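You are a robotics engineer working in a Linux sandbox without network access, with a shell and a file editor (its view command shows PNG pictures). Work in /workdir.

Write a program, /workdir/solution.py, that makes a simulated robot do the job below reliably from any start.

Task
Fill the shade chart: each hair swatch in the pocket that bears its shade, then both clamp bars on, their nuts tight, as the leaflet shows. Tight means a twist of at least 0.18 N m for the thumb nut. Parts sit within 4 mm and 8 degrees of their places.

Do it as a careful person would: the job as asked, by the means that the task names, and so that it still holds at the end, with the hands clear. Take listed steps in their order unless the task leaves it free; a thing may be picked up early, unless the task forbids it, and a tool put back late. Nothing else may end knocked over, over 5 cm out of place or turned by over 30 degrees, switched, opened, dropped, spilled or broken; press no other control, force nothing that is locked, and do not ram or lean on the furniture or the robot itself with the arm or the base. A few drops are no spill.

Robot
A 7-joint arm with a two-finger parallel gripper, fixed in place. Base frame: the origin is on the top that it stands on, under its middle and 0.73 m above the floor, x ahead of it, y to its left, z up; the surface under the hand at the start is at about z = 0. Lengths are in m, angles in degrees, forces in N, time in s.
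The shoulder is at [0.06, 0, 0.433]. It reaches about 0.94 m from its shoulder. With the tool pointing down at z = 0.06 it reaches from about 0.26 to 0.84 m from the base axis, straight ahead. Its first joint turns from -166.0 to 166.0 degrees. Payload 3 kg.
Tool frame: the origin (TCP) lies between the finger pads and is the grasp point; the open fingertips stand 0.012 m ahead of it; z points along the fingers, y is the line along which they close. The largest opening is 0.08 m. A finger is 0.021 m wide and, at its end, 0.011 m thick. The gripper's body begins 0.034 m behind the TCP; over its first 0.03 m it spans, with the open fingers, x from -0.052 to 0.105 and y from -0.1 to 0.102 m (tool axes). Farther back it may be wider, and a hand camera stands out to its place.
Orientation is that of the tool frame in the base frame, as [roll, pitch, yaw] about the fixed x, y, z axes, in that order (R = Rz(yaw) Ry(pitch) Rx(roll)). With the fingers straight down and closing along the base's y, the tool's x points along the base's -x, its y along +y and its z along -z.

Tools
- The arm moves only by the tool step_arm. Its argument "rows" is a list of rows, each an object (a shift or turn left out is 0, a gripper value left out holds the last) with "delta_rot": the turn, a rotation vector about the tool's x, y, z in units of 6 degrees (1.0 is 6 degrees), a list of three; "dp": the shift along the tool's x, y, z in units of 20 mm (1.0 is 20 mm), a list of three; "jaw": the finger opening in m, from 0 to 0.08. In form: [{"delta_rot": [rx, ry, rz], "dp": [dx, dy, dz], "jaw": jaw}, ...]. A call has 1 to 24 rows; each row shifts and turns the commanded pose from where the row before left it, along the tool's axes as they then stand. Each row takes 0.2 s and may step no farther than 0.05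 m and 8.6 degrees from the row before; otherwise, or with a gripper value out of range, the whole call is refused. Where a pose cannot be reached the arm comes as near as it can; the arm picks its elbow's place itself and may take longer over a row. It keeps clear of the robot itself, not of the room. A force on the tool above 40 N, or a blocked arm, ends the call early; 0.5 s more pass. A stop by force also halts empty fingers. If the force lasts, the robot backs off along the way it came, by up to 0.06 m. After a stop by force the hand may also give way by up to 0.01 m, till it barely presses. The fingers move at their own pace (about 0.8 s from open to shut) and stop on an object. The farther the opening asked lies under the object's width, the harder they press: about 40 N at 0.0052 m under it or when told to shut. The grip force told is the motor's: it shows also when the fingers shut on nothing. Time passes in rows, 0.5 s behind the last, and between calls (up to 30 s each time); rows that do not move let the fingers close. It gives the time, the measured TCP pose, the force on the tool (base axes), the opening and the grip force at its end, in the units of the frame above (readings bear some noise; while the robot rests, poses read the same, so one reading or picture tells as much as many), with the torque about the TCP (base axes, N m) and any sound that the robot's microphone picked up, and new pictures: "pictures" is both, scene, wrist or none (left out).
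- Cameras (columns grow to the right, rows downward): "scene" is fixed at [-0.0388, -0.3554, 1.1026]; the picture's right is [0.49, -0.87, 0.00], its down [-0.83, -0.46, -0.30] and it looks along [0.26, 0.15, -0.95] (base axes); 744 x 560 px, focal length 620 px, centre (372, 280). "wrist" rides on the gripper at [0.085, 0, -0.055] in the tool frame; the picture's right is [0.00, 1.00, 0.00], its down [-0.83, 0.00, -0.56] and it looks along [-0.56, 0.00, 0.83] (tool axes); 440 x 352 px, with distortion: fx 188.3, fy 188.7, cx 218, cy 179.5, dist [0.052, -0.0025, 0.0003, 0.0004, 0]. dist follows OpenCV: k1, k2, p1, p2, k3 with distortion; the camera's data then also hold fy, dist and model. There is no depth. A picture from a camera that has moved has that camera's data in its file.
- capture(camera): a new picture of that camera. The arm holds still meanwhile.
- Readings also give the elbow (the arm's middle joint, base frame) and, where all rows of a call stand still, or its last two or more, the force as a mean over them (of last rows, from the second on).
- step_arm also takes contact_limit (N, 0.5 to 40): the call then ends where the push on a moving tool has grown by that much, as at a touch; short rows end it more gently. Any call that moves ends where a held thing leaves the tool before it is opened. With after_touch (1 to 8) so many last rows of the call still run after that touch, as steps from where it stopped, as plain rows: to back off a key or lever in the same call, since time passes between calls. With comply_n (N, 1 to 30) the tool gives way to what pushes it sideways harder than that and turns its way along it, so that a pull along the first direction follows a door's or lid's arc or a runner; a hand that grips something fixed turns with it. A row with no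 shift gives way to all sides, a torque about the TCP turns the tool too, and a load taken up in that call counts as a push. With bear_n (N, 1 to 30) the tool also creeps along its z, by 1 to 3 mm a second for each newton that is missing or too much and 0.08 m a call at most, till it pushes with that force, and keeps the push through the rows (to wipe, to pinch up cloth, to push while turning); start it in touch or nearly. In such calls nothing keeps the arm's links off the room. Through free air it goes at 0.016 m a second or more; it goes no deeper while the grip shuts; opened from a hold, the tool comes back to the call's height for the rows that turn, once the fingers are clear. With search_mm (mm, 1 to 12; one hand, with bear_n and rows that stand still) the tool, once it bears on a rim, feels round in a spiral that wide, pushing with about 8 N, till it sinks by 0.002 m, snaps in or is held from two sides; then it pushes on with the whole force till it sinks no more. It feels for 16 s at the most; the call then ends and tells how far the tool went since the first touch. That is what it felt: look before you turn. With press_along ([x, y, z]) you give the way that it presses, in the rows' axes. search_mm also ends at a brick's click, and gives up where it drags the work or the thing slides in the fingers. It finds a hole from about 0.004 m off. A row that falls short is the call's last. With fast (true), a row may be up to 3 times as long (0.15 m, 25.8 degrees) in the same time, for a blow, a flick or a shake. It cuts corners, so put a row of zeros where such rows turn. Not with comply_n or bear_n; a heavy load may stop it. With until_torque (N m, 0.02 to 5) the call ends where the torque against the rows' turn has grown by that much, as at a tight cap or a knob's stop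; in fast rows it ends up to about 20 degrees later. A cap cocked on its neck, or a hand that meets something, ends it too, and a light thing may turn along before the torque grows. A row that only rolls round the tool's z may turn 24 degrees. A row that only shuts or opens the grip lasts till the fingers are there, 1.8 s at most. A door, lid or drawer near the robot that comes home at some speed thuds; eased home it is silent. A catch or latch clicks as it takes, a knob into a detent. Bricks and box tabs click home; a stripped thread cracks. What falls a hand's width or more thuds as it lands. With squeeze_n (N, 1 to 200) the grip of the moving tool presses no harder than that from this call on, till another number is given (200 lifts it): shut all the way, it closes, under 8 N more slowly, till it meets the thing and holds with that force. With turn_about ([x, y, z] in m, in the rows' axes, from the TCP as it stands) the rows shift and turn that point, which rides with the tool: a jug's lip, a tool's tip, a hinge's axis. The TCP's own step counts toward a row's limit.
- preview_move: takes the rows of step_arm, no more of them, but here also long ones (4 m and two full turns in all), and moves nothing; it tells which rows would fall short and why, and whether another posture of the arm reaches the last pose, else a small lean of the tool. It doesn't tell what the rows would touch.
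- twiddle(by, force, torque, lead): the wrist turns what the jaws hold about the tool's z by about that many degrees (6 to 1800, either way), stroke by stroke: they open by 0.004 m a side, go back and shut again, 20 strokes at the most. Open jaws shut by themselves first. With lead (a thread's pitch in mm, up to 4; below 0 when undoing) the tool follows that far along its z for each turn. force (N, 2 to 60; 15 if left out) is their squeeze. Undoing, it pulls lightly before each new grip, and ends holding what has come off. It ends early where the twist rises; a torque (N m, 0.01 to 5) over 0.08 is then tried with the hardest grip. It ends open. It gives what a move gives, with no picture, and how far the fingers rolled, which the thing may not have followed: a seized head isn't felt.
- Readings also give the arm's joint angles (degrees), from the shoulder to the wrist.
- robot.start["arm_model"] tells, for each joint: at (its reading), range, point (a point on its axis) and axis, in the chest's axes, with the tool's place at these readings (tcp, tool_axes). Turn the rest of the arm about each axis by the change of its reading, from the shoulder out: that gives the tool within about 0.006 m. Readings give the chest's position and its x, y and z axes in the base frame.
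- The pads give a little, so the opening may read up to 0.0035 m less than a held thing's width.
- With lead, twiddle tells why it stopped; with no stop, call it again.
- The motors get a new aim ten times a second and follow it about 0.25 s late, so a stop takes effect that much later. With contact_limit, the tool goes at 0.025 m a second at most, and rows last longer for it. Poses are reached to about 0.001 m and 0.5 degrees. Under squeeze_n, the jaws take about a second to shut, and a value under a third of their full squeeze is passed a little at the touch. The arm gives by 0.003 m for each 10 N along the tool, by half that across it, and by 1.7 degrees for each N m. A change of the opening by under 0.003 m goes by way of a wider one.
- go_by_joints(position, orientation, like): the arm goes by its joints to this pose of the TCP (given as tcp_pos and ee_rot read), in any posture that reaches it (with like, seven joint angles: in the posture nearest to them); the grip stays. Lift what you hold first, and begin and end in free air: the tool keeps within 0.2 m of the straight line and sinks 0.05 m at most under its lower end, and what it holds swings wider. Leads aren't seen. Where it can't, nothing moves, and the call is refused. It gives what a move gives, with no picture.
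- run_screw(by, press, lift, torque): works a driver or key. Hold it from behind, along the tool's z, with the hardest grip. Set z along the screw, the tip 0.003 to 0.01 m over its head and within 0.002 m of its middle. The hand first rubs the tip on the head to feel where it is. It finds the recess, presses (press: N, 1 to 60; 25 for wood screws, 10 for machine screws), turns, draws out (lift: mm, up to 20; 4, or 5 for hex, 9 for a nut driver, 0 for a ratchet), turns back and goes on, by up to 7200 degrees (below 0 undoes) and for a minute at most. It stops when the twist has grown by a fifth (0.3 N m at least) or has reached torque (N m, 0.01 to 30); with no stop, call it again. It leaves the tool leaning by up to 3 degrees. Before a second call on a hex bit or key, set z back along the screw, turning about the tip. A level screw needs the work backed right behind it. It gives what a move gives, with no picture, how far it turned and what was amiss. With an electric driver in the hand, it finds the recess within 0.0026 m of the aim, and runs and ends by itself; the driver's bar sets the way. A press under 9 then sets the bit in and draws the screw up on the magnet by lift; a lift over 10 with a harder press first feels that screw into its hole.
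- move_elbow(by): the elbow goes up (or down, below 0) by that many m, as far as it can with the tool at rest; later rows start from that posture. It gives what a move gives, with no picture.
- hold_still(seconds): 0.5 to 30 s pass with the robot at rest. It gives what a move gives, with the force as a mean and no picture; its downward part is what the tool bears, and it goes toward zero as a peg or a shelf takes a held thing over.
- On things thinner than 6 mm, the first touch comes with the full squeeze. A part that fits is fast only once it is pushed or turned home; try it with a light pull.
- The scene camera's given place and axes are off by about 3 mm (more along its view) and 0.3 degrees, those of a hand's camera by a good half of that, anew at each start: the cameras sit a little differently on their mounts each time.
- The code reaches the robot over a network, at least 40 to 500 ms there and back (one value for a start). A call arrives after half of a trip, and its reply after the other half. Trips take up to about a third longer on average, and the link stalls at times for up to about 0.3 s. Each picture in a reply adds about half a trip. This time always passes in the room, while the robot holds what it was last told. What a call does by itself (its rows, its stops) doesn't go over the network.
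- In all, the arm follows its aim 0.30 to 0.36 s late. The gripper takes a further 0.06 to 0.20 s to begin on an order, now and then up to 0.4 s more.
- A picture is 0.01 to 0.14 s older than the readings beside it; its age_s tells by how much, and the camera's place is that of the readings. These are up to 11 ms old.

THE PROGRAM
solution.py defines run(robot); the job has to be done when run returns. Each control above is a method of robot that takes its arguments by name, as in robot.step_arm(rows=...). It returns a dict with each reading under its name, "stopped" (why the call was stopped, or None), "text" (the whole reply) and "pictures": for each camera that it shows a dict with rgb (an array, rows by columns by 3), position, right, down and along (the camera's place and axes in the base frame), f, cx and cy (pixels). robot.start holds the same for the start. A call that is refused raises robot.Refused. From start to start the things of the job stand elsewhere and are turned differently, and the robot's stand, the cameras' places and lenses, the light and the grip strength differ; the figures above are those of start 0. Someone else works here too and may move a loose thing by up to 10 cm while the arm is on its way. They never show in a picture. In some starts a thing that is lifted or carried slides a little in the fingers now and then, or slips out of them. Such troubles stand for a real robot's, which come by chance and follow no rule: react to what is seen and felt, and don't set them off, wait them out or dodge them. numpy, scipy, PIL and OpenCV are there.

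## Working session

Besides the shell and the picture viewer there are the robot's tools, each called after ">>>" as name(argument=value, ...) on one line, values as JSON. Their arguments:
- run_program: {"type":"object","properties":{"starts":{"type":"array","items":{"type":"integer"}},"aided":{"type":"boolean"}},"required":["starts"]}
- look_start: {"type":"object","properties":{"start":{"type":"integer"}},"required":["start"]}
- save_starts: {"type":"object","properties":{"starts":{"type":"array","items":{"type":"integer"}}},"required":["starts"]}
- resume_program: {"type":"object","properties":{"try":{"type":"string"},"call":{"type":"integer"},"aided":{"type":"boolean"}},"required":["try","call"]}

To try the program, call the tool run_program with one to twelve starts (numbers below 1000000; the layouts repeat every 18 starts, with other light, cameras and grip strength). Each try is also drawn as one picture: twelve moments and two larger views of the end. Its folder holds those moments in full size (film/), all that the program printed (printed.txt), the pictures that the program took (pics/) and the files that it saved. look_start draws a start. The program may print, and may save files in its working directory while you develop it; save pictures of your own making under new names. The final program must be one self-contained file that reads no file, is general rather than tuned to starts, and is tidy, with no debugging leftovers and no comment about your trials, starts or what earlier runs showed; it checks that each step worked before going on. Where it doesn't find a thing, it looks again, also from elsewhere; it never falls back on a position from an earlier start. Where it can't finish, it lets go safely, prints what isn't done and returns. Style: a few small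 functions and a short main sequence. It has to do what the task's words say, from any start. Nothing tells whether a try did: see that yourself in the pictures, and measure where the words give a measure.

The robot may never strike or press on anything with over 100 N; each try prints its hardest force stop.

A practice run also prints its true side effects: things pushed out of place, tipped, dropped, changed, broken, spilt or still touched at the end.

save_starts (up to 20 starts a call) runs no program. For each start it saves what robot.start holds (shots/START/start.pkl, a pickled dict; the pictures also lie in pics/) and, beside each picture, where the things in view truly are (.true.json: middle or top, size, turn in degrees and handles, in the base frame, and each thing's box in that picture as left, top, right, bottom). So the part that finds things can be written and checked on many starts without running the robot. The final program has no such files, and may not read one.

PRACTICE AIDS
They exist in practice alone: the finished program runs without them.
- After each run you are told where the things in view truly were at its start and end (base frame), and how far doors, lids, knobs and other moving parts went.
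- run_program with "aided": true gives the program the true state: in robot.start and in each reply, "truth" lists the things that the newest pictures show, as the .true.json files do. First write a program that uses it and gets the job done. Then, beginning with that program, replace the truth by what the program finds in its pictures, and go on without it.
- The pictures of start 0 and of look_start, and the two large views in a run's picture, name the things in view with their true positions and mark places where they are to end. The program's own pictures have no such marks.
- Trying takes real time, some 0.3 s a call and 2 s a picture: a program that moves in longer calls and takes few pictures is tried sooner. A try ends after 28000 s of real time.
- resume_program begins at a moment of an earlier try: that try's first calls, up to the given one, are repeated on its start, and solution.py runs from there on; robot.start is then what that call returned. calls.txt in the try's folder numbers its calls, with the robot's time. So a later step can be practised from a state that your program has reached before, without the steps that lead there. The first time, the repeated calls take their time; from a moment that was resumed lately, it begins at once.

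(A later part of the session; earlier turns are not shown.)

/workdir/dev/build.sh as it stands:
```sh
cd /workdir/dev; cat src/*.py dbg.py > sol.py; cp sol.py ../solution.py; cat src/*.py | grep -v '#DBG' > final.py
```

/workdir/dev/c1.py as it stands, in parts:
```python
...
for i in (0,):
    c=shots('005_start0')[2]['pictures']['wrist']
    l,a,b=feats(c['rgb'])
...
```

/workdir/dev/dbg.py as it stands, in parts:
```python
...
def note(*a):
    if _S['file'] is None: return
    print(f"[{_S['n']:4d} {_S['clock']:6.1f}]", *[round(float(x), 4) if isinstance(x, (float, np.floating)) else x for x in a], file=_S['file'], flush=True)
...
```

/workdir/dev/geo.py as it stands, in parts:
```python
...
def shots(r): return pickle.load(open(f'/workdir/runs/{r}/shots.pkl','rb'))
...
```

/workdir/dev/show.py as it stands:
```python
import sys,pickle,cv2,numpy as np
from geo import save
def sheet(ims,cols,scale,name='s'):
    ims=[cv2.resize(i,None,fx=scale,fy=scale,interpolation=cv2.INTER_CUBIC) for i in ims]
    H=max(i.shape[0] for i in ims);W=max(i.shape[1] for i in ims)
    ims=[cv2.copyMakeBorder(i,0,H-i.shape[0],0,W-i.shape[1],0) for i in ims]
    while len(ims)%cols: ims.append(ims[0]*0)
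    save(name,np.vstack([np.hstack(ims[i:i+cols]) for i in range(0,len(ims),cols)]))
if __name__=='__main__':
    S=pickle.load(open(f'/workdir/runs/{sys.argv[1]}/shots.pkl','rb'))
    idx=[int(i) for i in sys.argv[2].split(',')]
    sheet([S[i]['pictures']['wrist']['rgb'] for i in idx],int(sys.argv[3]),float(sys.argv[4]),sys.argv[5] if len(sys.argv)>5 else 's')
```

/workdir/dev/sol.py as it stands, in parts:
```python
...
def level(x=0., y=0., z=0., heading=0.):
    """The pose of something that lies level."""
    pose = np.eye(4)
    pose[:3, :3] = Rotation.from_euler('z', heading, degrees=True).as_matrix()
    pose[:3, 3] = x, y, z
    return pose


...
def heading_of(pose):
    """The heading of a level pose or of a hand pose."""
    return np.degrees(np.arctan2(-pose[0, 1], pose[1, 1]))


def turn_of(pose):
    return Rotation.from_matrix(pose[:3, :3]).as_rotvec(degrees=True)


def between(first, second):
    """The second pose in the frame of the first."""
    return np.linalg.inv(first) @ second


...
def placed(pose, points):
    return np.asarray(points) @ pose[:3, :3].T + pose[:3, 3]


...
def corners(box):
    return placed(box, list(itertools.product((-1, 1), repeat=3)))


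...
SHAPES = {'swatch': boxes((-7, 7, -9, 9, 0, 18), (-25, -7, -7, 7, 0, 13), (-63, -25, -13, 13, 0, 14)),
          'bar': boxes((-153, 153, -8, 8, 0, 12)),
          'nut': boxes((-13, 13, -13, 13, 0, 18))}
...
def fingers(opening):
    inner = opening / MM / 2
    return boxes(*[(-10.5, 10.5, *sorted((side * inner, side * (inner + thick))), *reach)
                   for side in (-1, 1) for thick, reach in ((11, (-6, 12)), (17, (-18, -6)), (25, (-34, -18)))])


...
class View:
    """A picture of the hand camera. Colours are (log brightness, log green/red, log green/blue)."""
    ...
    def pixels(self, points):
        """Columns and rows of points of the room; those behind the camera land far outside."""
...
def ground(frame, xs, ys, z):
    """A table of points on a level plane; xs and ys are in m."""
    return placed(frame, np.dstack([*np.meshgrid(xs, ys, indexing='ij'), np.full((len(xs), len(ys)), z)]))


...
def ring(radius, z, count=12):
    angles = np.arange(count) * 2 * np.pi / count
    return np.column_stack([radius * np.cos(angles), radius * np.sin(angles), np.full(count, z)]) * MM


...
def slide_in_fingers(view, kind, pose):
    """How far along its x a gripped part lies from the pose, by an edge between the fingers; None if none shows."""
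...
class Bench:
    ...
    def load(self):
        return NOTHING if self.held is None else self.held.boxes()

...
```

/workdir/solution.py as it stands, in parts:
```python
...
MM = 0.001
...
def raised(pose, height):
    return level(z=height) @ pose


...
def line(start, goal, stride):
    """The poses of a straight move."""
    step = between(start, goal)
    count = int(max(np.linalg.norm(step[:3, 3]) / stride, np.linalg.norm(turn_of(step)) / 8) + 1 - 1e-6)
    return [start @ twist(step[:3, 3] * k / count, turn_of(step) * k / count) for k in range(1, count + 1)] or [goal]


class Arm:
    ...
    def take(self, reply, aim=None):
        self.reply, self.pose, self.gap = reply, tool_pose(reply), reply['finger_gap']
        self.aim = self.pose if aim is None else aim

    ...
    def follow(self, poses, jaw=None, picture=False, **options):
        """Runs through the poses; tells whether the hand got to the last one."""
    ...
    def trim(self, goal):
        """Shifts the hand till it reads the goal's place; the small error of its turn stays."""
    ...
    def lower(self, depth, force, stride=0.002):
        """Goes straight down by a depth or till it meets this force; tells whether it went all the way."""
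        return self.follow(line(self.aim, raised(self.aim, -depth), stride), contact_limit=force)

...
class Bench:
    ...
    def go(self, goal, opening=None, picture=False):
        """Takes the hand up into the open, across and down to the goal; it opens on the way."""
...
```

```bash
cd /workdir/dev; cat > lg.py <<'E'
import pickle,glob,cv2,numpy as np,sys
from show import sheet
class Run:
    def __init__(s,name):
        s.dir=glob.glob(f'/workdir/runs/{name}*')[0] if not name.startswith('/') else name
        d=pickle.load(open(s.dir+'/log.pkl','rb'));s.log=d['log'];s.bench=d['bench']
        files=sorted(glob.glob(s.dir+'/pics/*_wrist.png'),key=lambda f:int(f.split('/')[-1].split('_')[0]))
        P=[e for e in s.log if e[3].get('pictures') and 'wrist' in e[3]['pictures']]
        files=files[len(files)-len(P):]
        s.files={e[0]:f for e,f in zip(P,files)};s.by={e[0]:e for e in s.log}
    def reply(s,n):
        r=s.by[n][3]
        if n in s.files: r['pictures']['wrist']['rgb']=cv2.imread(s.files[n])[:,:,::-1].copy()
        return r
    def rgb(s,n): return s.reply(n)['pictures']['wrist']['rgb']
    def calls(s,a,b):
        for n,name,k,r in s.log:
            if a<=n<=b and name!='preview_move':
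                print(n,r['clock'],name,len(k.get('rows',[])),{x:y for x,y in k.items() if x not in('rows','press_along')},r['tcp_pos'],r['ee_rot'],r['wrist_force'],r['ft_torque'],r['finger_gap'],r['gripper_force'],(r['stopped'] or '')[:60],[l for l in r['text'].split('\n') if not l.startswith(('clock','tcp','ee_','wrist','ft_','finger','gripper','joint','elbow','chest','stopped','picture','truth'))])
if __name__=='__main__':
    R=Run(sys.argv[1])
    if sys.argv[2]=='calls': R.calls(int(sys.argv[3]),int(sys.argv[4]))
    elif sys.argv[2]=='list': print(list(R.files))
    else:
        ims=[R.rgb(int(n)).copy() for n in sys.argv[2].split(',')]
        if len(sys.argv)>5:
            x0,y0,x1,y1=map(int,sys.argv[5].split(','));ims=[i[y0:y1,x0:x1].copy() for i in ims]
        sheet(ims,int(sys.argv[3]),float(sys.argv[4]),'s1')
E
python lg.py 011 list; python lg.py 011 calls 28 44 | cut -c1-520; python lg.py 011 28,35,37,50,57,59 3 2 110,90,330,300; head -30 ../runs/011_start0/calls.txt | tr '\n' ';'
```

```text
[3, 5, 7, 9, 11, 13, 15, 17, 20, 22, 24, 26, 28, 35, 37, 50, 57, 59, 72, 79, 81, 92, 99, 101, 111, 116, 118, 131, 138, 140, 152, 159, 161, 173, 177, 179]
28 68.7 step_arm 13 {'pictures': 'wrist'} [0.4443, 0.1499, 0.1025] [-179.9, -15.2, -174.8] [0.4, 0.6, -0.3] [0.0, -0.03, -0.02] 0.0002 29.7  ['mean force: [-0.31, 0.08, -0.06]']
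30 72.6 step_arm 8 {} [0.4033, 0.1478, 0.0411] [-180.0, -10.2, -174.8] [-0.6, -0.1, 0.5] [0.04, 0.0, 0.01] 0.0321 0.0  []
31 74.0 step_arm 2 {} [0.4042, 0.146, 0.0392] [-180.0, -10.2, -174.8] [0.2, -0.3, 0.0] [0.01, -0.01, 0.01] 0.0321 0.0  []
32 75.4 step_arm 2 {} [0.4042, 0.146, 0.0392] [-180.0, -10.2, -174.8] [0.0, -0.6, -1.1] [0.01, 0.02, 0.0] 0.0321 0.0  []
33 76.8 step_arm 2 {} [0.4032, 0.1455, 0.0402] [-180.0, -10.2, -174.8] [-1.1, -0.5, 0.0] [0.02, -0.03, 0.02] 0.0321 0.1  []
34 78.5 step_arm 4 {'contact_limit': 5} [0.403, 0.1454, 0.0225] [-180.0, -10.2, -174.8] [0.4, -0.5, -0.1] [0.03, 0.01, 0.03] 0.0321 0.0  []
35 80.1 step_arm 2 {'pictures': 'wrist'} [0.4028, 0.1454, 0.0225] [-180.0, -10.2, -174.8] [-0.3, 0.3, 0.4] [-0.03, 0.02, 0.01] 0.017 40.4  ['mean force: [0.11, 0.19, 0.23]']
37 84.2 step_arm 12 {'pictures': 'wrist'} [0.3789, 0.0097, 0.0935] [-179.9, -10.3, 169.6] [0.3, 0.2, -0.3] [0.0, -0.03, -0.04] 0.017 40.3  ['mean force: [-0.12, -0.03, 0.02]']
39 87.3 step_arm 8 {} [0.3774, 0.0091, 0.0457] [-179.9, -10.3, 169.6] [-0.4, -0.3, -1.1] [-0.01, 0.01, 0.03] 0.017 39.6  []
40 88.7 step_arm 2 {} [0.3801, 0.0116, 0.0444] [-179.9, -10.3, 169.6] [-0.6, -0.4, -0.4] [0.02, 0.02, -0.03] 0.017 39.8  []
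41 90.1 step_arm 2 {} [0.3796, 0.0103, 0.0443] [-179.9, -10.3, 169.6] [0.5, 0.3, -1.1] [0.0, -0.03, 0.0] 0.017 39.8  []
42 91.5 step_arm 2 {} [0.3792, 0.0112, 0.0441] [-179.9, -10.3, 169.6] [-0.2, -0.2, 0.3] [0.03, 0.0, 0.02] 0.017 39.8  []
43 93.4 step_arm 7 {'contact_limit': 3} [0.3782, 0.0112, 0.0394] [-179.9, -10.3, 169.6] [-0.5, -1.4, 0.0] [0.07, -0.03, -0.01] 0.017 39.9 stopped in row 5: the force on the tool changed by as much a []
44 102.9 step_arm 4 {'bear_n': 8, 'search_mm': 4} [0.3707, 0.0016, 0.0383] [-180.0, -10.3, 168.5] [0.0, 0.3, 7.8] [0.03, 0.0, 0.0] 0.0166 39.4  ['mean force: [0.0, -1.63, 7.81]', 'the tool went since the first touch: [-0.0073, -0.0097, -0.001]']
1 1.5 s step_arm;2 1.8 s preview_move;3 6.4 s step_arm;4 7.0 s preview_move;5 10.0 s step_arm;6 10.5 s preview_move;7 13.5 s step_arm;8 14.1 s preview_move;9 17.0 s step_arm;10 17.6 s preview_move;11 20.6 s step_arm;12 21.1 s preview_move;13 24.1 s step_arm;14 26.8 s preview_move;15 31.0 s step_arm;16 31.6 s preview_move;17 35.8 s step_arm;18 36.4 s preview_move;19 42.2 s step_arm;20 43.8 s step_arm;21 44.4 s preview_move;22 48.6 s step_arm;23 49.2 s preview_move;24 51.8 s step_arm;25 52.3 s preview_move;26 54.7 s step_arm;27 65.1 s preview_move;28 68.7 s step_arm;29 70.0 s preview_move;30 72.6 s step_arm;
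```

View /workdir/dev/s1.png

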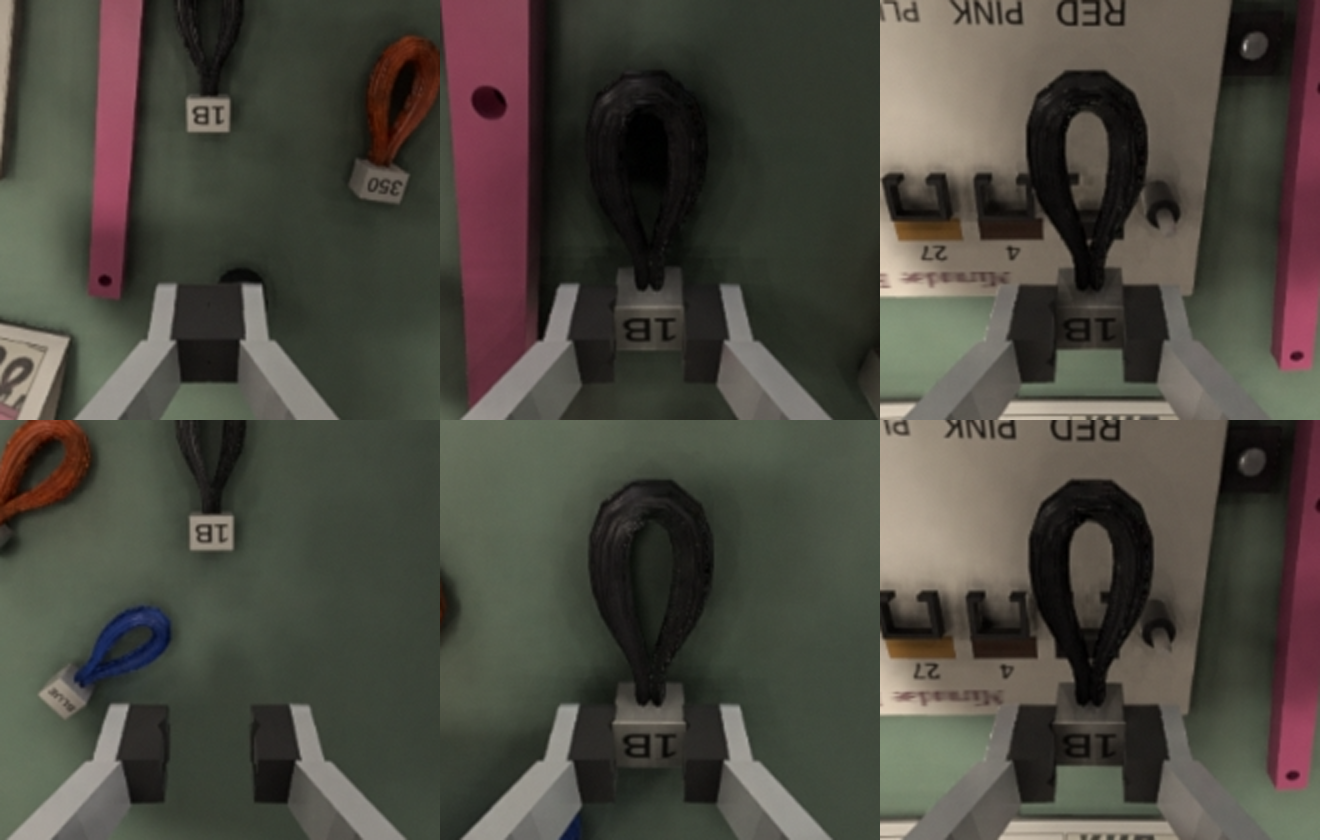

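```bash
cd /workdir/dev; cat > t1.py <<'E'
from sol import *
from lg import Run
import geo
R=Run('011');m=R.bench['mount'];print(m[:3,3]*1e3,turn_of(m))
def ov(v,pose,name,scale=8,w=40):
    c=v.pixels(placed(pose,[[0,0,.012]]))[0].round().astype(int)
    im=cv2.resize(v.rgb[c[1]-w:c[1]+w,c[0]-w:c[0]+w],None,fx=scale,fy=scale,interpolation=cv2.INTER_CUBIC)
    im=np.clip(im*255/np.percentile(im,99.5),0,255).astype(np.uint8).copy()
    P=v.pixels(corners(pose@SHAPES['swatch'][0]))
    for p in P: cv2.circle(im,tuple(((p-(c-w)+.5)*scale-.5).round().astype(int)),3,(255,0,0),-1)
    return im
ims=[]
for a,b,p in ((28,35,level(.40289,.14615,0,5.25)),(50,57,level(.3557,.29647,0,47.25))):
    for n in (a,b):
        v=View(R.reply(n),m);ims.append(ov(v,p,'',*( (16,20) if n==a else (8,40))))
from show import sheet
sheet(ims,2,1,'s1')
E
python t1.py
```

```text
[1.65 0.54 1.16] [-0.01  0.09  0.02]
```

View /workdir/dev/s1.png

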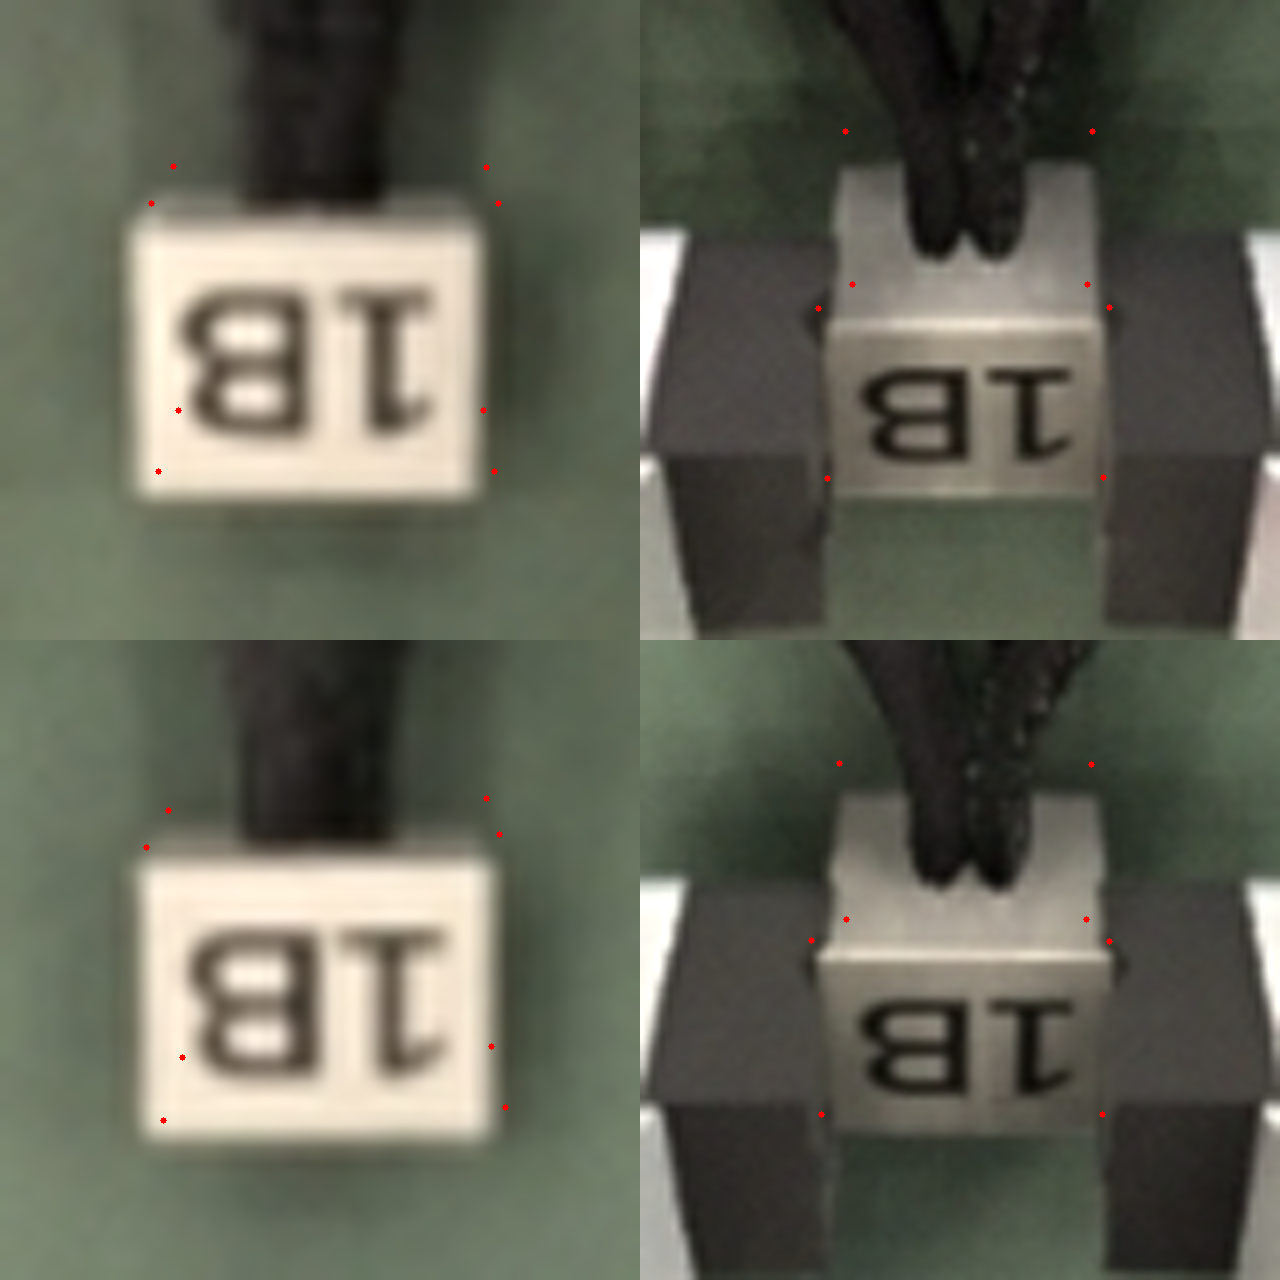

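```bash
cd /workdir/dev; grep -E "lowered|felt|slide" ../runs/011_start0/log.txt | cut -c1-120; cat > t2.py <<'E'
from sol import *
from lg import Run
import geo,sol
R=Run('011');m=R.bench['mount'];seat=R.bench['empty'][4]['pose']
S=geo.shots('005_start0')
v=View(S[1],m);ly=level(*v.tool[:2,3],0,heading_of(v.tool));sh=slide_in_fingers(v,'swatch',ly);print(sh*1e3)
hold=between(v.tool,ly@level(sh))
v=View(S[5],m);print(between(seat,v.tool@hold)[:3,3]*1e3)
chart=seat@level(-.0525,.076,-.01)
ims=[]
for vv,name in [(View(R.reply(n),m),n) for n in (17,24,26)]+[(View(S[7],m),0)]:
    for z in (.016,):
        xs=np.arange(.085,.02,-.0001);ys=np.arange(-.03,.03,.0001)[::-1]+(.114 if name else -.076)
        im=cv2.remap(vv.rgb,vv.pixels(ground(chart,xs,ys,z if name else .028)).astype(np.float32),None,cv2.INTER_CUBIC)
        im=(np.clip(im/im.max(),0,1)**.5*255).astype(np.uint8)
        for x in (52.5-7,52.5+7):
            for y in (-9,9): cv2.circle(im,(int(300-y*10),int(850-x*10)),3,(255,0,0),-1)
        ims.append(im)
from show import sheet
sheet(ims,2,1,'s1')
E
python t2.py
```

```text
[  35   80.1] slide 2.6195 expected [0.82 0.74]
[  43   93.4] lowered [-0.93  0.46  6.9 ] [ 2.21  0.29 -6.61] [0.1  0.1  0.03]
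[  44  102.9] felt [-8.43 -9.14  5.8 ]  None
[  57  127.9] slide 1.1662 expected [-0.57 -0.32]
[  65  142.0] lowered [-0.16 -0.37  7.8 ] [ 1.45 -0.4  -7.67] [ 0.05 -0.1  -0.27]
[  66  159.6] felt [-4.96 -4.97  6.  ]  None
[  79  184.6] slide -0.9547 expected [-0.03 -0.16]
[  85  195.8] lowered [ 0.35 -1.39  6.8 ] [ 0.61 -1.31 -6.8 ] [ 0.21  0.2  -0.07]
[  86  204.7] felt [-3.55 -9.19  5.8 ]  None
[  99  229.2] slide 1.4065 expected [-0.22 -0.11]
[ 104  239.2] lowered [0.37 0.28 7.3 ] [ 0.96  0.35 -7.24] [-0.4   0.1   0.03]
[ 105  250.6] felt [-4.73 -8.82  6.2 ]  None
[ 116  272.8] slide 2.0228 expected [0.52 0.08]
[ 124  287.0] lowered [-0.02 -0.43  5.8 ] [ 0.94 -0.42 -5.72] [-0.07  0.1  -0.17]
[ 125  299.6] felt [-5.22 -8.13  5.8 ]  None
[ 138  324.4] slide 1.5756 expected [0.33 0.93]
[ 145  337.1] lowered [ 0.24 -0.05  7.4 ] [ 1.07  0.02 -7.33] [ 0.02  0.   -0.13]
[ 146  352.7] felt [-8.46 -8.35  5.8 ]  None
[ 159  377.9] slide 0.3041 expected [-0.7  -0.61]
[ 166  390.7] lowered [-0.21  0.08  8.2 ] [ 1.64 -0.   -8.04] [-0.08 -0.3  -0.12]
[ 167  403.9] felt [ -7.01 -14.22   5.9 ]  None
[ 177  424.5] slide 1.5444 expected [ 0.29 -1.21]
[ 183  435.8] lowered [-0.19 -0.64  6.7 ] [ 1.22 -0.68 -6.59] [-0.1  -0.2   0.01]
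[ 184  452.0] felt [-7.59 -7.84  5.8 ]  None
0.9058941004025363
[ 0.83 -0.68  0.1 ]
```

View /workdir/dev/s1.png

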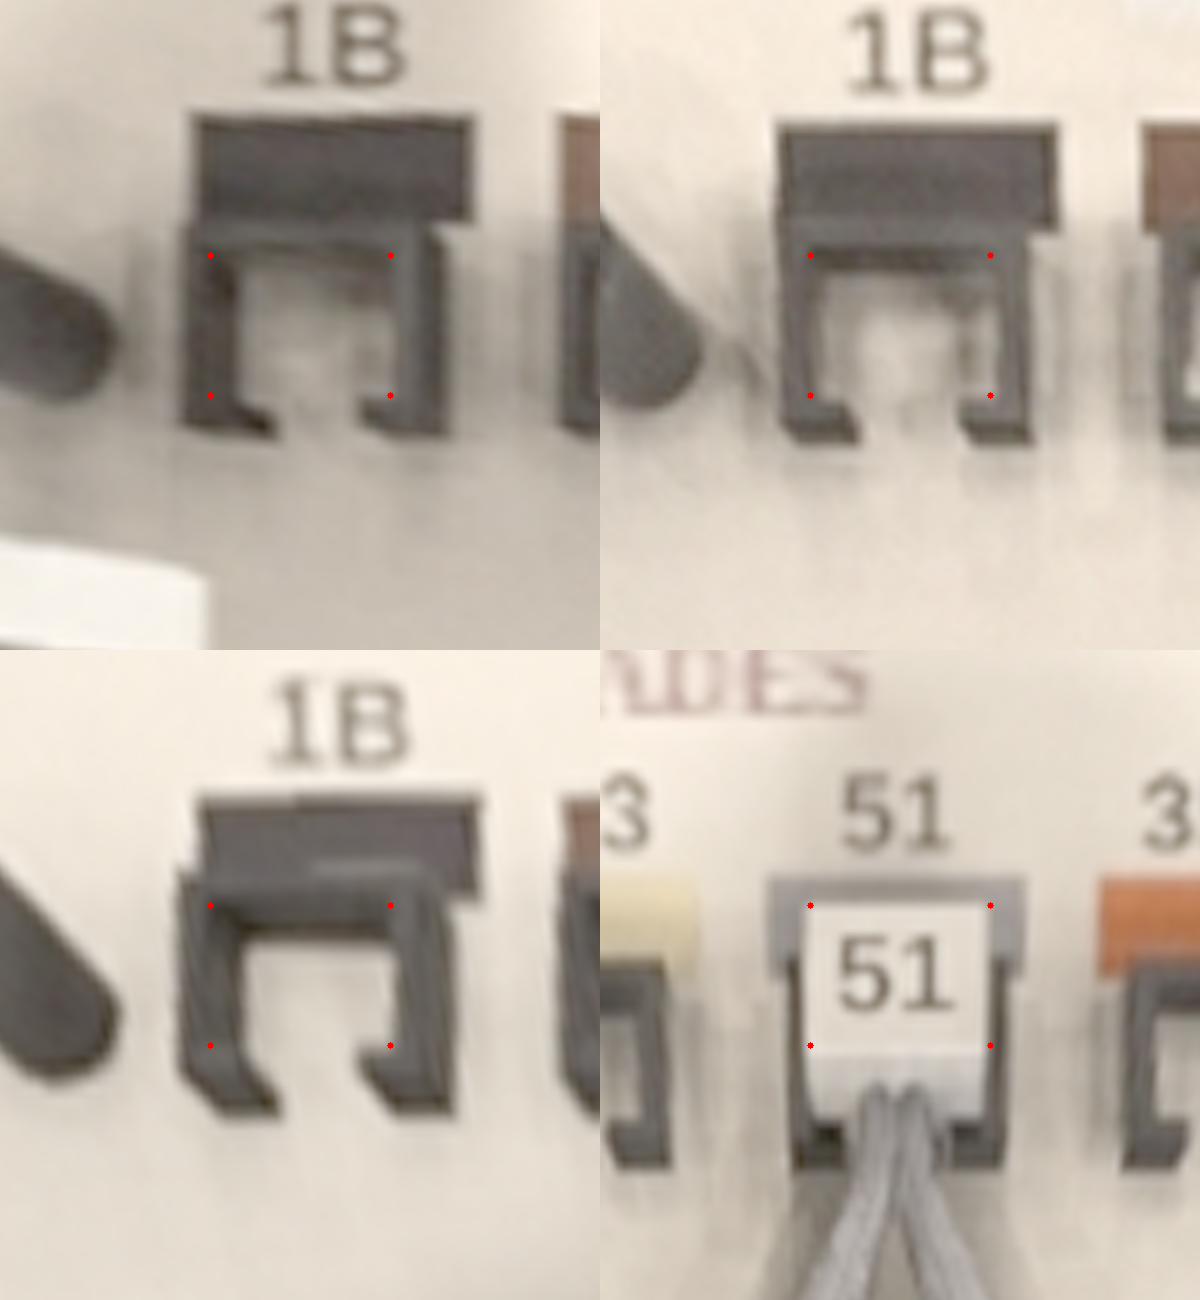

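```bash
cd /workdir/dev; cat > x4.py <<'E'

def insert(bench, seat, grip, gripped):
    arm, held = bench.arm, bench.held
    goal = seat.pose @ np.linalg.inv(held.pose)
    bench.go(raised(goal, .012))
    def probe(dx, dy):
        g = raised(seat.pose @ level(dx * MM, dy * MM) @ np.linalg.inv(held.pose), .009)
        arm.follow([g] * 2); arm.trim(g)
        ok = arm.lower(.007, 2, .0015)
        p = between(seat.pose, arm.pose @ held.pose)
        note('probe', dx, dy, p[:3, 3] * 1e3, turn_of(p), 'IN' if p[2, 3] < .004 else '')
        arm.follow([raised(arm.aim, .009 - p[2, 3])] * 2)
        return p[2, 3] < .004, p[0, 3] * 1e3
    R = [probe(dx, 0) for dx in (-1, -.5, 0, .5, 1, 1.5, 2, 2.5)]
    good = [x for ok, x in R if ok]
    x = np.mean(good) if good else 1
    for dy in (-1.5, -1, -.5, .5, 1, 1.5): probe(x, dy)
    g = raised(seat.pose @ level((x - 1.5) * MM, 1 * MM) @ np.linalg.inv(held.pose), .009)
    arm.follow([g] * 2); arm.lower(.007, 2, .0015)
    arm.take(arm.robot.step_arm(rows=[{}] * 4, bear_n=5, search_mm=3))
    p = between(seat.pose, arm.pose @ held.pose); note('search z', p[:3, 3] * 1e3, turn_of(p))
    arm.follow([raised(arm.aim, .02)] * 2, picture=True)
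    raise SystemError
E
sh build.sh; cat src/*.py x4.py dbg.py > ../solution.py
```

```text
(no output)
```

>>> run_program(starts=[0,1,4])

```text
start 0: the program ran to its end; ended at 247 s after 123 calls; force stops 0; side effects: sc black is still touched; picture: runs/012_start0/film.png
truly, at the start (base frame, m): black hair swatch middle [0.376, 0.142, 0.009], turned -85.0 degrees; brown hair swatch middle [0.427, -0.365, 0.009], turned -110.0 degrees; gold hair swatch middle [0.24, 0.251, 0.009], turned -122.0 degrees; cream hair swatch middle [0.117, -0.306, 0.009], turned -91.0 degrees; grey hair swatch middle [0.285, -0.54, 0.009], turned -79.0 degrees; orange hair swatch middle [0.4, 0.227, 0.009], turned -93.0 degrees; red hair swatch middle [0.064, -0.451, 0.009], turned -108.0 degrees; purple hair swatch middle [0.253, -0.359, 0.009], turned -81.0 degrees; blue hair swatch middle [0.437, 0.305, 0.009], turned -97.0 degrees; green hair swatch middle [0.2, -0.418, 0.009], turned -119.0 degrees; clamp bar middle [0.35, 0.107, 0.006], turned -3.0 degrees; clamp bar middle [0.279, -0.31, 0.006], turned -10.0 degrees; thumb nut middle [0.5, 0.17, 0.009], turned -96.0 degrees; thumb nut middle [0.353, -0.465, 0.009], turned -70.0 degrees; leaflet middle [0.593, -0.145, 0.133], turned -100.0 degrees
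truly, at the end (base frame, m): black hair swatch middle [0.345, 0.003, 0.042], turned -97.0 degrees; brown hair swatch middle [0.427, -0.365, 0.009], turned -110.0 degrees; cream hair swatch middle [0.117, -0.306, 0.009], turned -91.0 degrees; grey hair swatch middle [0.285, -0.54, 0.009], turned -79.0 degrees; red hair swatch middle [0.064, -0.451, 0.009], turned -108.0 degrees; pink hair swatch middle [0.184, 0.129, 0.009], turned -81.0 degrees; purple hair swatch middle [0.253, -0.359, 0.009], turned -81.0 degrees; green hair swatch middle [0.2, -0.418, 0.009], turned -119.0 degrees; clamp bar middle [0.35, 0.107, 0.006], turned -3.0 degrees; clamp bar middle [0.279, -0.31, 0.006], turned -10.0 degrees; thumb nut middle [0.5, 0.17, 0.009], turned -96.0 degrees; thumb nut middle [0.353, -0.465, 0.009], turned -70.0 degrees; leaflet middle [0.593, -0.145, 0.133], turned -100.0 degrees
swatch 1: the fingers closed to 0 mm
    ~~~~^^^^^^^^^^^^^
  File "solution.py", line 980, in run
    fill(bench, seat)
    ~~~~^^^^^^^^^^^^^
  File "solution.py", line 961, in fill
    insert(bench, seat, grip, gripped)
    ~~~~~~^^^^^^^^^^^^^^^^^^^^^^^^^^^^
  File "solution.py", line 1006, in insert
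    raise SystemError
SystemError

start 1: the program ran to its end; ended at 221 s after 116 calls; force stops 0; side effects: sc black is still touched; picture: runs/012_start1/film.png
truly, at the start (base frame, m): black hair swatch middle [0.364, 0.127, 0.009], turned -112.0 degrees; brown hair swatch middle [0.339, -0.362, 0.009], turned -85.0 degrees; cream hair swatch middle [0.233, -0.333, 0.009], turned -123.0 degrees; grey hair swatch middle [0.332, -0.536, 0.009], turned -101.0 degrees; orange hair swatch middle [0.4, 0.227, 0.009], turned -93.0 degrees; red hair swatch middle [0.065, -0.453, 0.009], turned -104.0 degrees; pink hair swatch middle [0.243, 0.14, 0.009], turned -105.0 degrees; purple hair swatch middle [0.375, -0.464, 0.009], turned -111.0 degrees; blue hair swatch middle [0.528, 0.26, 0.009], turned -109.0 degrees; teal hair swatch middle [0.341, 0.34, 0.009], turned -120.0 degrees; green hair swatch middle [0.211, -0.46, 0.009], turned -64.0 degrees; clamp bar middle [0.356, 0.102, 0.006], turned -8.0 degrees; clamp bar middle [0.279, -0.31, 0.006], turned -10.0 degrees; thumb nut middle [0.479, 0.176, 0.009], turned -74.0 degrees; thumb nut middle [0.446, -0.427, 0.009], turned -112.0 degrees; leaflet middle [0.593, -0.145, 0.133], turned -100.0 degrees
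truly, at the end (base frame, m): black hair swatch middle [0.345, 0.008, 0.042], turned -100.0 degrees; brown hair swatch middle [0.339, -0.362, 0.009], turned -85.0 degrees; cream hair swatch middle [0.233, -0.333, 0.009], turned -123.0 degrees; grey hair swatch middle [0.332, -0.536, 0.009], turned -101.0 degrees; orange hair swatch middle [0.4, 0.227, 0.009], turned -93.0 degrees; red hair swatch middle [0.065, -0.453, 0.009], turned -104.0 degrees; pink hair swatch middle [0.243, 0.14, 0.009], turned -105.0 degrees; purple hair swatch middle [0.375, -0.464, 0.009], turned -111.0 degrees; teal hair swatch middle [0.341, 0.34, 0.009], turned -120.0 degrees; green hair swatch middle [0.211, -0.46, 0.009], turned -64.0 degrees; clamp bar middle [0.356, 0.102, 0.006], turned -8.0 degrees; clamp bar middle [0.279, -0.31, 0.006], turned -10.0 degrees; thumb nut middle [0.479, 0.176, 0.009], turned -74.0 degrees; thumb nut middle [0.446, -0.427, 0.009], turned -112.0 degrees; leaflet middle [0.593, -0.145, 0.133], turned -100.0 degrees
    ~~~~^^^^^^^^^^^^^
  File "solution.py", line 980, in run
    fill(bench, seat)
    ~~~~^^^^^^^^^^^^^
  File "solution.py", line 961, in fill
    insert(bench, seat, grip, gripped)
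    ~~~~~~^^^^^^^^^^^^^^^^^^^^^^^^^^^^
  File "solution.py", line 1006, in insert
    raise SystemError
SystemError

start 4: the program ran to its end; ended at 193 s after 114 calls; force stops 0; side effects: sc black is still touched; picture: runs/012_start4/film.png
truly, at the start (base frame, m): black hair swatch middle [0.432, 0.143, 0.009], turned -117.0 degrees; brown hair swatch middle [0.328, -0.355, 0.009], turned -77.0 degrees; cream hair swatch middle [0.128, -0.262, 0.009], turned -83.0 degrees; grey hair swatch middle [0.331, -0.538, 0.009], turned -69.0 degrees; orange hair swatch middle [0.489, 0.168, 0.009], turned -118.0 degrees; red hair swatch middle [0.235, -0.508, 0.009], turned -93.0 degrees; pink hair swatch middle [0.308, 0.149, 0.009], turned -100.0 degrees; purple hair swatch middle [0.287, -0.446, 0.009], turned -101.0 degrees; blue hair swatch middle [0.409, 0.248, 0.009], turned -134.0 degrees; green hair swatch middle [0.17, -0.411, 0.009], turned -57.0 degrees; clamp bar middle [0.307, 0.111, 0.006], turned -18.0 degrees; clamp bar middle [0.28, -0.31, 0.006], turned -10.0 degrees; thumb nut middle [0.484, 0.096, 0.009], turned -139.0 degrees; thumb nut middle [0.423, -0.403, 0.009], turned -113.0 degrees; leaflet middle [0.593, -0.145, 0.133], turned -100.0 degrees
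truly, at the end (base frame, m): black hair swatch middle [0.347, 0.013, 0.044], turned -98.0 degrees; brown hair swatch middle [0.328, -0.355, 0.009], turned -77.0 degrees; cream hair swatch middle [0.128, -0.262, 0.009], turned -83.0 degrees; grey hair swatch middle [0.331, -0.538, 0.009], turned -69.0 degrees; orange hair swatch middle [0.489, 0.168, 0.009], turned -118.0 degrees; red hair swatch middle [0.235, -0.508, 0.009], turned -93.0 degrees; pink hair swatch middle [0.308, 0.149, 0.009], turned -100.0 degrees; purple hair swatch middle [0.287, -0.446, 0.009], turned -101.0 degrees; blue hair swatch middle [0.409, 0.248, 0.009], turned -134.0 degrees; green hair swatch middle [0.17, -0.411, 0.009], turned -57.0 degrees; clamp bar middle [0.307, 0.111, 0.006], turned -18.0 degrees; clamp bar middle [0.28, -0.31, 0.006], turned -10.0 degrees; thumb nut middle [0.484, 0.096, 0.009], turned -139.0 degrees; thumb nut middle [0.423, -0.403, 0.009], turned -113.0 degrees; leaflet middle [0.593, -0.145, 0.133], turned -100.0 degrees
    ~~~~^^^^^^^^^^^^^
  File "solution.py", line 980, in run
    fill(bench, seat)
    ~~~~^^^^^^^^^^^^^
  File "solution.py", line 961, in fill
    insert(bench, seat, grip, gripped)
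    ~~~~~~^^^^^^^^^^^^^^^^^^^^^^^^^^^^
  File "solution.py", line 1006, in insert
    raise SystemError
SystemError
```

```bash
cd /workdir/runs; for d in 012*; do echo $d; grep -E "edge|slide|probe|search|grip |END|SETB|seen" $d/log.txt | cut -c15-130; done
```

```text
012_start0
seen swatch [402.95 146.2 ] 4.75 0.9873 None
grip 0 10.0 0.032
SETBACK swatch 1 the fingers closed to 0 mm
seen swatch [330.84 208.75] 13.875 0.9817 None
grip 0 10.0 0.032
edge 5 [2.  1.8 1.9 1.6 1.5]
slide 1.7908 expected [-0.03 -0.91]
probe -1 0 [-1.89 -0.67  7.5 ] [-0.1   0.2   0.15] 
probe -0.5 0 [-0.71  1.04  7.1 ] [ 0.2 -0.2 -0.4] 
probe 0 0 [ 0.03 -0.02  7.2 ] [-0.1   0.2   0.15] 
probe 0.5 0 [ 0.47 -0.51  7.  ] [-0.    0.1   0.23] 
probe 1 0 [ 0.76 -0.04  6.71] [ 0.39 -0.3  -0.34] 
probe 1.5 0 [1.89 0.09 6.7 ] [0.1  0.1  0.11] 
probe 2 0 [ 1.65 -0.33  7.1 ] [-0.29 -0.2   0.18] 
probe 2.5 0 [ 2.19 -0.48  6.8 ] [ 0.1   0.1  -0.29] 
probe 1 -1.5 [ 1.24 -1.35  7.  ] [0.1  0.1  0.21] 
probe 1 -1 [ 1.07 -1.06  7.2 ] [-0.3  -0.2  -0.32] 
probe 1 -0.5 [ 0.66 -0.44  6.8 ] [0.1  0.1  0.21] 
probe 1 0.5 [1.26 0.18 6.8 ] [0.1  0.1  0.21] 
probe 1 1 [0.57 0.61 7.  ] [ 0.    0.1  -0.37] 
probe 1 1.5 [1.4 1.4 9. ] [-0.2  -0.1   0.17] 
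search z [ -5.02 -11.98   6.19] [0.09 0.3  3.61]
END real 280.9347 cpu 26.0047
012_start1
seen swatch [389.51 119.37] -22.5 0.8154 None
slide 0.0 expected [-0.87  0.03]
seen swatch [299.51 241.36] 46.5 0.9572 None
grip 0 10.0 0.032
edge 7 [0.7 0.7 0.7 0.7 0.7 0.7 0.7]
slide 0.7276 expected [-0.7   0.21]
probe -1 0 [-1.25 -0.4   7.6 ] [-0.2   0.3  -0.02] 
probe -0.5 0 [-1.22 -0.36  7.3 ] [0.2  0.   0.01] 
probe 0 0 [ 0.22 -0.09  7.1 ] [0.2  0.1  0.01] 
probe 0.5 0 [ 0.18 -0.01  6.9 ] [ 0.   -0.4   0.05] 
probe 1 0 [ 0.92 -0.61  7.1 ] [-0.2   0.3  -0.02] 
probe 1.5 0 [1.51 0.01 6.8 ] [-0.1  -0.2  -0.04] 
probe 2 0 [ 2.72 -0.48  6.9 ] [-0.1  -0.2  -0.04] 
probe 2.5 0 [ 2.73 -0.33  6.4 ] [0.2  0.3  0.01] 
probe 1 -1.5 [ 0.8  -1.64  6.9 ] [-0.1  -0.2  -0.04] 
probe 1 -1 [ 1.31 -0.9   6.8 ] [0.2  0.3  0.01] 
probe 1 -0.5 [ 0.47 -0.38  7.1 ] [-0.1  -0.2  -0.04] 
probe 1 0.5 [0.95 0.31 6.9 ] [-0.1  -0.2  -0.04] 
probe 1 1 [0.1  0.91 6.8 ] [0.2  0.2  0.01] 
probe 1 1.5 [0.7  1.53 8.8 ] [0.2  0.2  0.01] 
search z [-6.39 -8.44  6.9 ] [-0.39 -0.    0.12]
END real 246.9586 cpu 18.5611
012_start4
seen swatch [454.58 132.3 ] -26.375 0.9653 None
grip 0 10.0 0.032
edge 7 [1.1 1.1 1.1 1.  1.  1.  1. ]
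slide 1.0449 expected [-0.69 -0.23]
probe -1 0 [-1.6  -0.44  8.  ] [-0.1   0.1  -0.21] 
probe -0.5 0 [-0.75 -0.27  7.9 ] [-0.1   0.2   0.19] 
probe 0 0 [-0.68 -0.24  8.  ] [ 0.3  -0.2  -0.28] 
probe 0.5 0 [0.84 0.11 7.6 ] [-0.1   0.1   0.29] 
probe 1 0 [0.84 0.11 7.6 ] [-0.1   0.1  -0.31] 
probe 1.5 0 [0.59 0.6  7.5 ] [ 0.3  -0.2   0.22] 
probe 2 0 [2.58 0.02 7.8 ] [-0.1   0.1   0.19] 
probe 2.5 0 [1.92 0.31 7.4 ] [-0.1   0.1  -0.21] 
probe 1 -1.5 [ 1.07 -1.17  7.1 ] [-0.1   0.1  -0.31] 
probe 1 -1 [ 0.82 -0.94  7.3 ] [-0.39 -0.2   0.24] 
probe 1 -0.5 [1.41 0.16 7.1 ] [0.3  0.   0.22] 
probe 1 0.5 [1.37 0.55 7.  ] [ 0.3  -0.1  -0.28] 
probe 1 1 [1.   0.39 7.2 ] [-0.2  -0.2   0.11] 
probe 1 1.5 [0.85 2.13 9.1 ] [0.1  0.2  0.06] 
search z [-5.52 -2.2   8.4 ] [1.08 0.22 2.09]
END real 228.1582 cpu 16.7371
```

```bash
cd /workdir/dev; cat > x4.py <<'E'

def insert(bench, seat, grip, gripped):
    arm, held = bench.arm, bench.held
    def probe(seat, dx, dy):
        g = raised(seat.pose @ level(dx * MM, dy * MM) @ np.linalg.inv(held.pose), .012)
        arm.follow([g] * 2); arm.trim(g)
        arm.follow(line(arm.aim, raised(arm.aim, -.0085), .0015) + [raised(arm.aim, -.0085)] * 4, picture=True)
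        p = between(seat.pose, arm.pose @ held.pose)
        Rm = seat.pose[:3, :3]
        note('probe', seat.name, dx, dy, p[:3, 3] * 1e3, turn_of(p), 'F', np.array(arm.reply['mean force']) @ Rm, 'T', np.array(arm.reply['ft_torque']) @ Rm)
        arm.follow([raised(arm.aim, .0085)] * 2)
    for k in (1, 0, 2):
        s = bench.empty[k]
        bench.go(raised(s.pose @ np.linalg.inv(held.pose), .012))
        for dx, dy in ((0, 0), (.7, 0), (1.4, 0), (.7, -.7), (.7, .7)): probe(s, dx, dy)
    raise SystemError
E
sh build.sh; cat src/*.py x4.py dbg.py > ../solution.py
```

```text
(no output)
```

>>> run_program(starts=[4])

```text
start 4: the program ran to its end; ended at 213 s after 119 calls; force stops 0; side effects: sc black is still touched; picture: runs/013_start4/film.png
truly, at the start (base frame, m): black hair swatch middle [0.432, 0.143, 0.009], turned -117.0 degrees; brown hair swatch middle [0.328, -0.355, 0.009], turned -77.0 degrees; cream hair swatch middle [0.128, -0.262, 0.009], turned -83.0 degrees; grey hair swatch middle [0.331, -0.538, 0.009], turned -69.0 degrees; orange hair swatch middle [0.489, 0.168, 0.009], turned -118.0 degrees; red hair swatch middle [0.235, -0.508, 0.009], turned -93.0 degrees; pink hair swatch middle [0.308, 0.149, 0.009], turned -100.0 degrees; purple hair swatch middle [0.287, -0.446, 0.009], turned -101.0 degrees; blue hair swatch middle [0.409, 0.248, 0.009], turned -134.0 degrees; green hair swatch middle [0.17, -0.411, 0.009], turned -57.0 degrees; clamp bar middle [0.307, 0.111, 0.006], turned -18.0 degrees; clamp bar middle [0.28, -0.31, 0.006], turned -10.0 degrees; thumb nut middle [0.484, 0.096, 0.009], turned -139.0 degrees; thumb nut middle [0.423, -0.403, 0.009], turned -113.0 degrees; leaflet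 middle [0.593, -0.145, 0.133], turned -100.0 degrees
truly, at the end (base frame, m): black hair swatch middle [0.341, -0.059, 0.028], turned -101.0 degrees; brown hair swatch middle [0.328, -0.355, 0.009], turned -77.0 degrees; cream hair swatch middle [0.128, -0.262, 0.009], turned -83.0 degrees; grey hair swatch middle [0.331, -0.538, 0.009], turned -69.0 degrees; orange hair swatch middle [0.489, 0.168, 0.009], turned -118.0 degrees; red hair swatch middle [0.235, -0.508, 0.009], turned -93.0 degrees; pink hair swatch middle [0.308, 0.149, 0.009], turned -100.0 degrees; purple hair swatch middle [0.287, -0.446, 0.009], turned -101.0 degrees; blue hair swatch middle [0.409, 0.248, 0.009], turned -134.0 degrees; green hair swatch middle [0.17, -0.411, 0.009], turned -57.0 degrees; clamp bar middle [0.307, 0.111, 0.006], turned -18.0 degrees; clamp bar middle [0.28, -0.31, 0.006], turned -10.0 degrees; thumb nut middle [0.484, 0.096, 0.009], turned -139.0 degrees; thumb nut middle [0.423, -0.403, 0.009], turned -113.0 degrees; leaflet middle [0.593, -0.145, 0.133], turned -100.0 degrees
     ~~~~^^^^^^^^^^^^^
  File "solution.py", line 980, in run
    fill(bench, seat)
    ~~~~^^^^^^^^^^^^^
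  File "solution.py", line 961, in fill
    insert(bench, seat, grip, gripped)
    ~~~~~~^^^^^^^^^^^^^^^^^^^^^^^^^^^^
  File "solution.py", line 999, in insert
    raise SystemError
SystemError
```

```bash
cd /workdir/runs; for d in 013*; do echo $d; grep -E "edge|slide|probe|search|grip |END|SETB|seen" $d/log.txt | cut -c1-150; done
```

```text
013_start4
[  28   66.8] seen swatch [454.68 132.62] -26.25 0.9556 None
[  28   66.8] grip 0 10.0 0.032
[  35   77.5] edge 8 [1.2 1.1 1.1 1.1 1.  1.  0.9 0.9]
[  35   77.5] slide 1.038 expected [-0.34 -0.03]
[  40   87.3] probe swatch 2 0 0 [-0.32 -0.29  3.8 ] [-0.1   0.1   0.09] F [ 0.45  0.15 -0.13] T [ 0.01  0.   -0.01]
[  46   96.5] probe swatch 2 0.7 0 [ 0.29 -0.47  3.  ] [-0.1   0.2   0.09] F [ 0.11 -0.07 -0.31] T [ 0.   -0.01  0.01]
[  52  105.8] probe swatch 2 1.4 0 [0.7  0.42 4.4 ] [-0.1   0.3   0.09] F [-2.41 -0.04  2.24] T [ 0.    0.03 -0.01]
[  55  111.3] probe swatch 2 0.7 -0.7 [-0.16 -0.76  4.1 ] [-0.1   0.2   0.09] F [ 0.39 -0.21 -0.28] T [ 0.02  0.02 -0.02]
[  61  120.6] probe swatch 2 0.7 0.7 [0.58 0.35 4.3 ] [-0.2  0.1  0. ] F [-0.33 -2.41  2.44] T [-0.05  0.02 -0.03]
[  66  129.4] probe swatch 1 0 0 [0.28 0.35 7.4 ] [ 0.49 -0.1   0.08] F [ 0.12 -0.14 11.42] T [ 0.28 -0.02  0.02]
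[  72  138.6] probe swatch 1 0.7 0 [0.83 0.46 7.4 ] [0.49 0.   0.18] F [-3.25 -0.9  12.38] T [ 0.35 -0.09  0.03]
[  77  146.7] probe swatch 1 1.4 0 [ 1.53 -0.26  7.5 ] [0.39 0.1  0.2 ] F [-1.28 -1.69  9.57] T [ 0.34 -0.03  0.05]
[  83  156.0] probe swatch 1 0.7 -0.7 [ 0.92 -1.15  7.4 ] [0.49 0.   0.18] F [-3.51 -0.73 12.27] T [ 0.38 -0.02  0.1 ]
[  89  165.2] probe swatch 1 0.7 0.7 [1.   0.08 7.2 ] [0.49 0.   0.08] F [-1.67 -2.52 11.8 ] T [ 0.36 -0.07  0.02]
[  95  175.5] probe swatch 3 0 0 [-0.12 -0.33  2.8 ] [ 0.    0.2  -0.23] F [ 0.17  0.2  -0.34] T [-0.03 -0.01 -0.02]
[ 100  183.5] probe swatch 3 0.7 0 [0.26 0.32 3.8 ] [-0.1   0.2  -0.21] F [ 0.24 -1.81  0.32] T [-0.03  0.02 -0.01]
[ 106  192.8] probe swatch 3 1.4 0 [ 1.27 -0.25  6.  ] [ 0.1  -0.   -0.15] F [-0.14  1.02  5.78] T [ 0.04 -0.01  0.  ]
[ 112  202.1] probe swatch 3 0.7 -0.7 [-0.12 -0.68  4.2 ] [ 0.1   0.4  -0.15] F [-1.64  1.38  3.19] T [ 0.04  0.15 -0.02]
[ 118  211.4] probe swatch 3 0.7 0.7 [-0.11  0.26  4.3 ] [-0.1   0.4  -0.21] F [-0.81 -2.21  2.33] T [0.   0.09 0.02]
[ 119  212.7] END real 205.6071 cpu 16.1072
```

```bash
cd /workdir/dev; cat > t3.py <<'E'
from sol import *
from lg import Run
from show import sheet
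R=Run('013');m=R.bench['mount'];seat=R.bench['empty'][0]['pose'];chart=seat@level(-.0525,-.114,-.01)
ims=[]
for n in (66,40):
    r=R.reply(n);v=View(r,m);s=4
    im=cv2.resize(v.rgb[170:340,150:340],None,fx=s,fy=s,interpolation=cv2.INTER_CUBIC);im=(np.clip(im/im.max(),0,1)**.6*255).astype(np.uint8)
    def dot(P,c):
        for p in v.pixels(P): cv2.circle(im,tuple(((p-(150,170)+.5)*s-.5).round().astype(int)),2,c,-1)
    for b in v.tool@fingers(r['finger_gap']):
        C=corners(b);dot(C[4:],(255,0,0))
    for z,rad in((10,6.5),(29,6.5),(42.6,1)): dot(placed(chart@level(.0525,.1435),ring(rad,z,16)),(0,255,0))
    ims.append(im)
sheet(ims,2,1,'s1')
E
python t3.py
```

```text
(no output)
```

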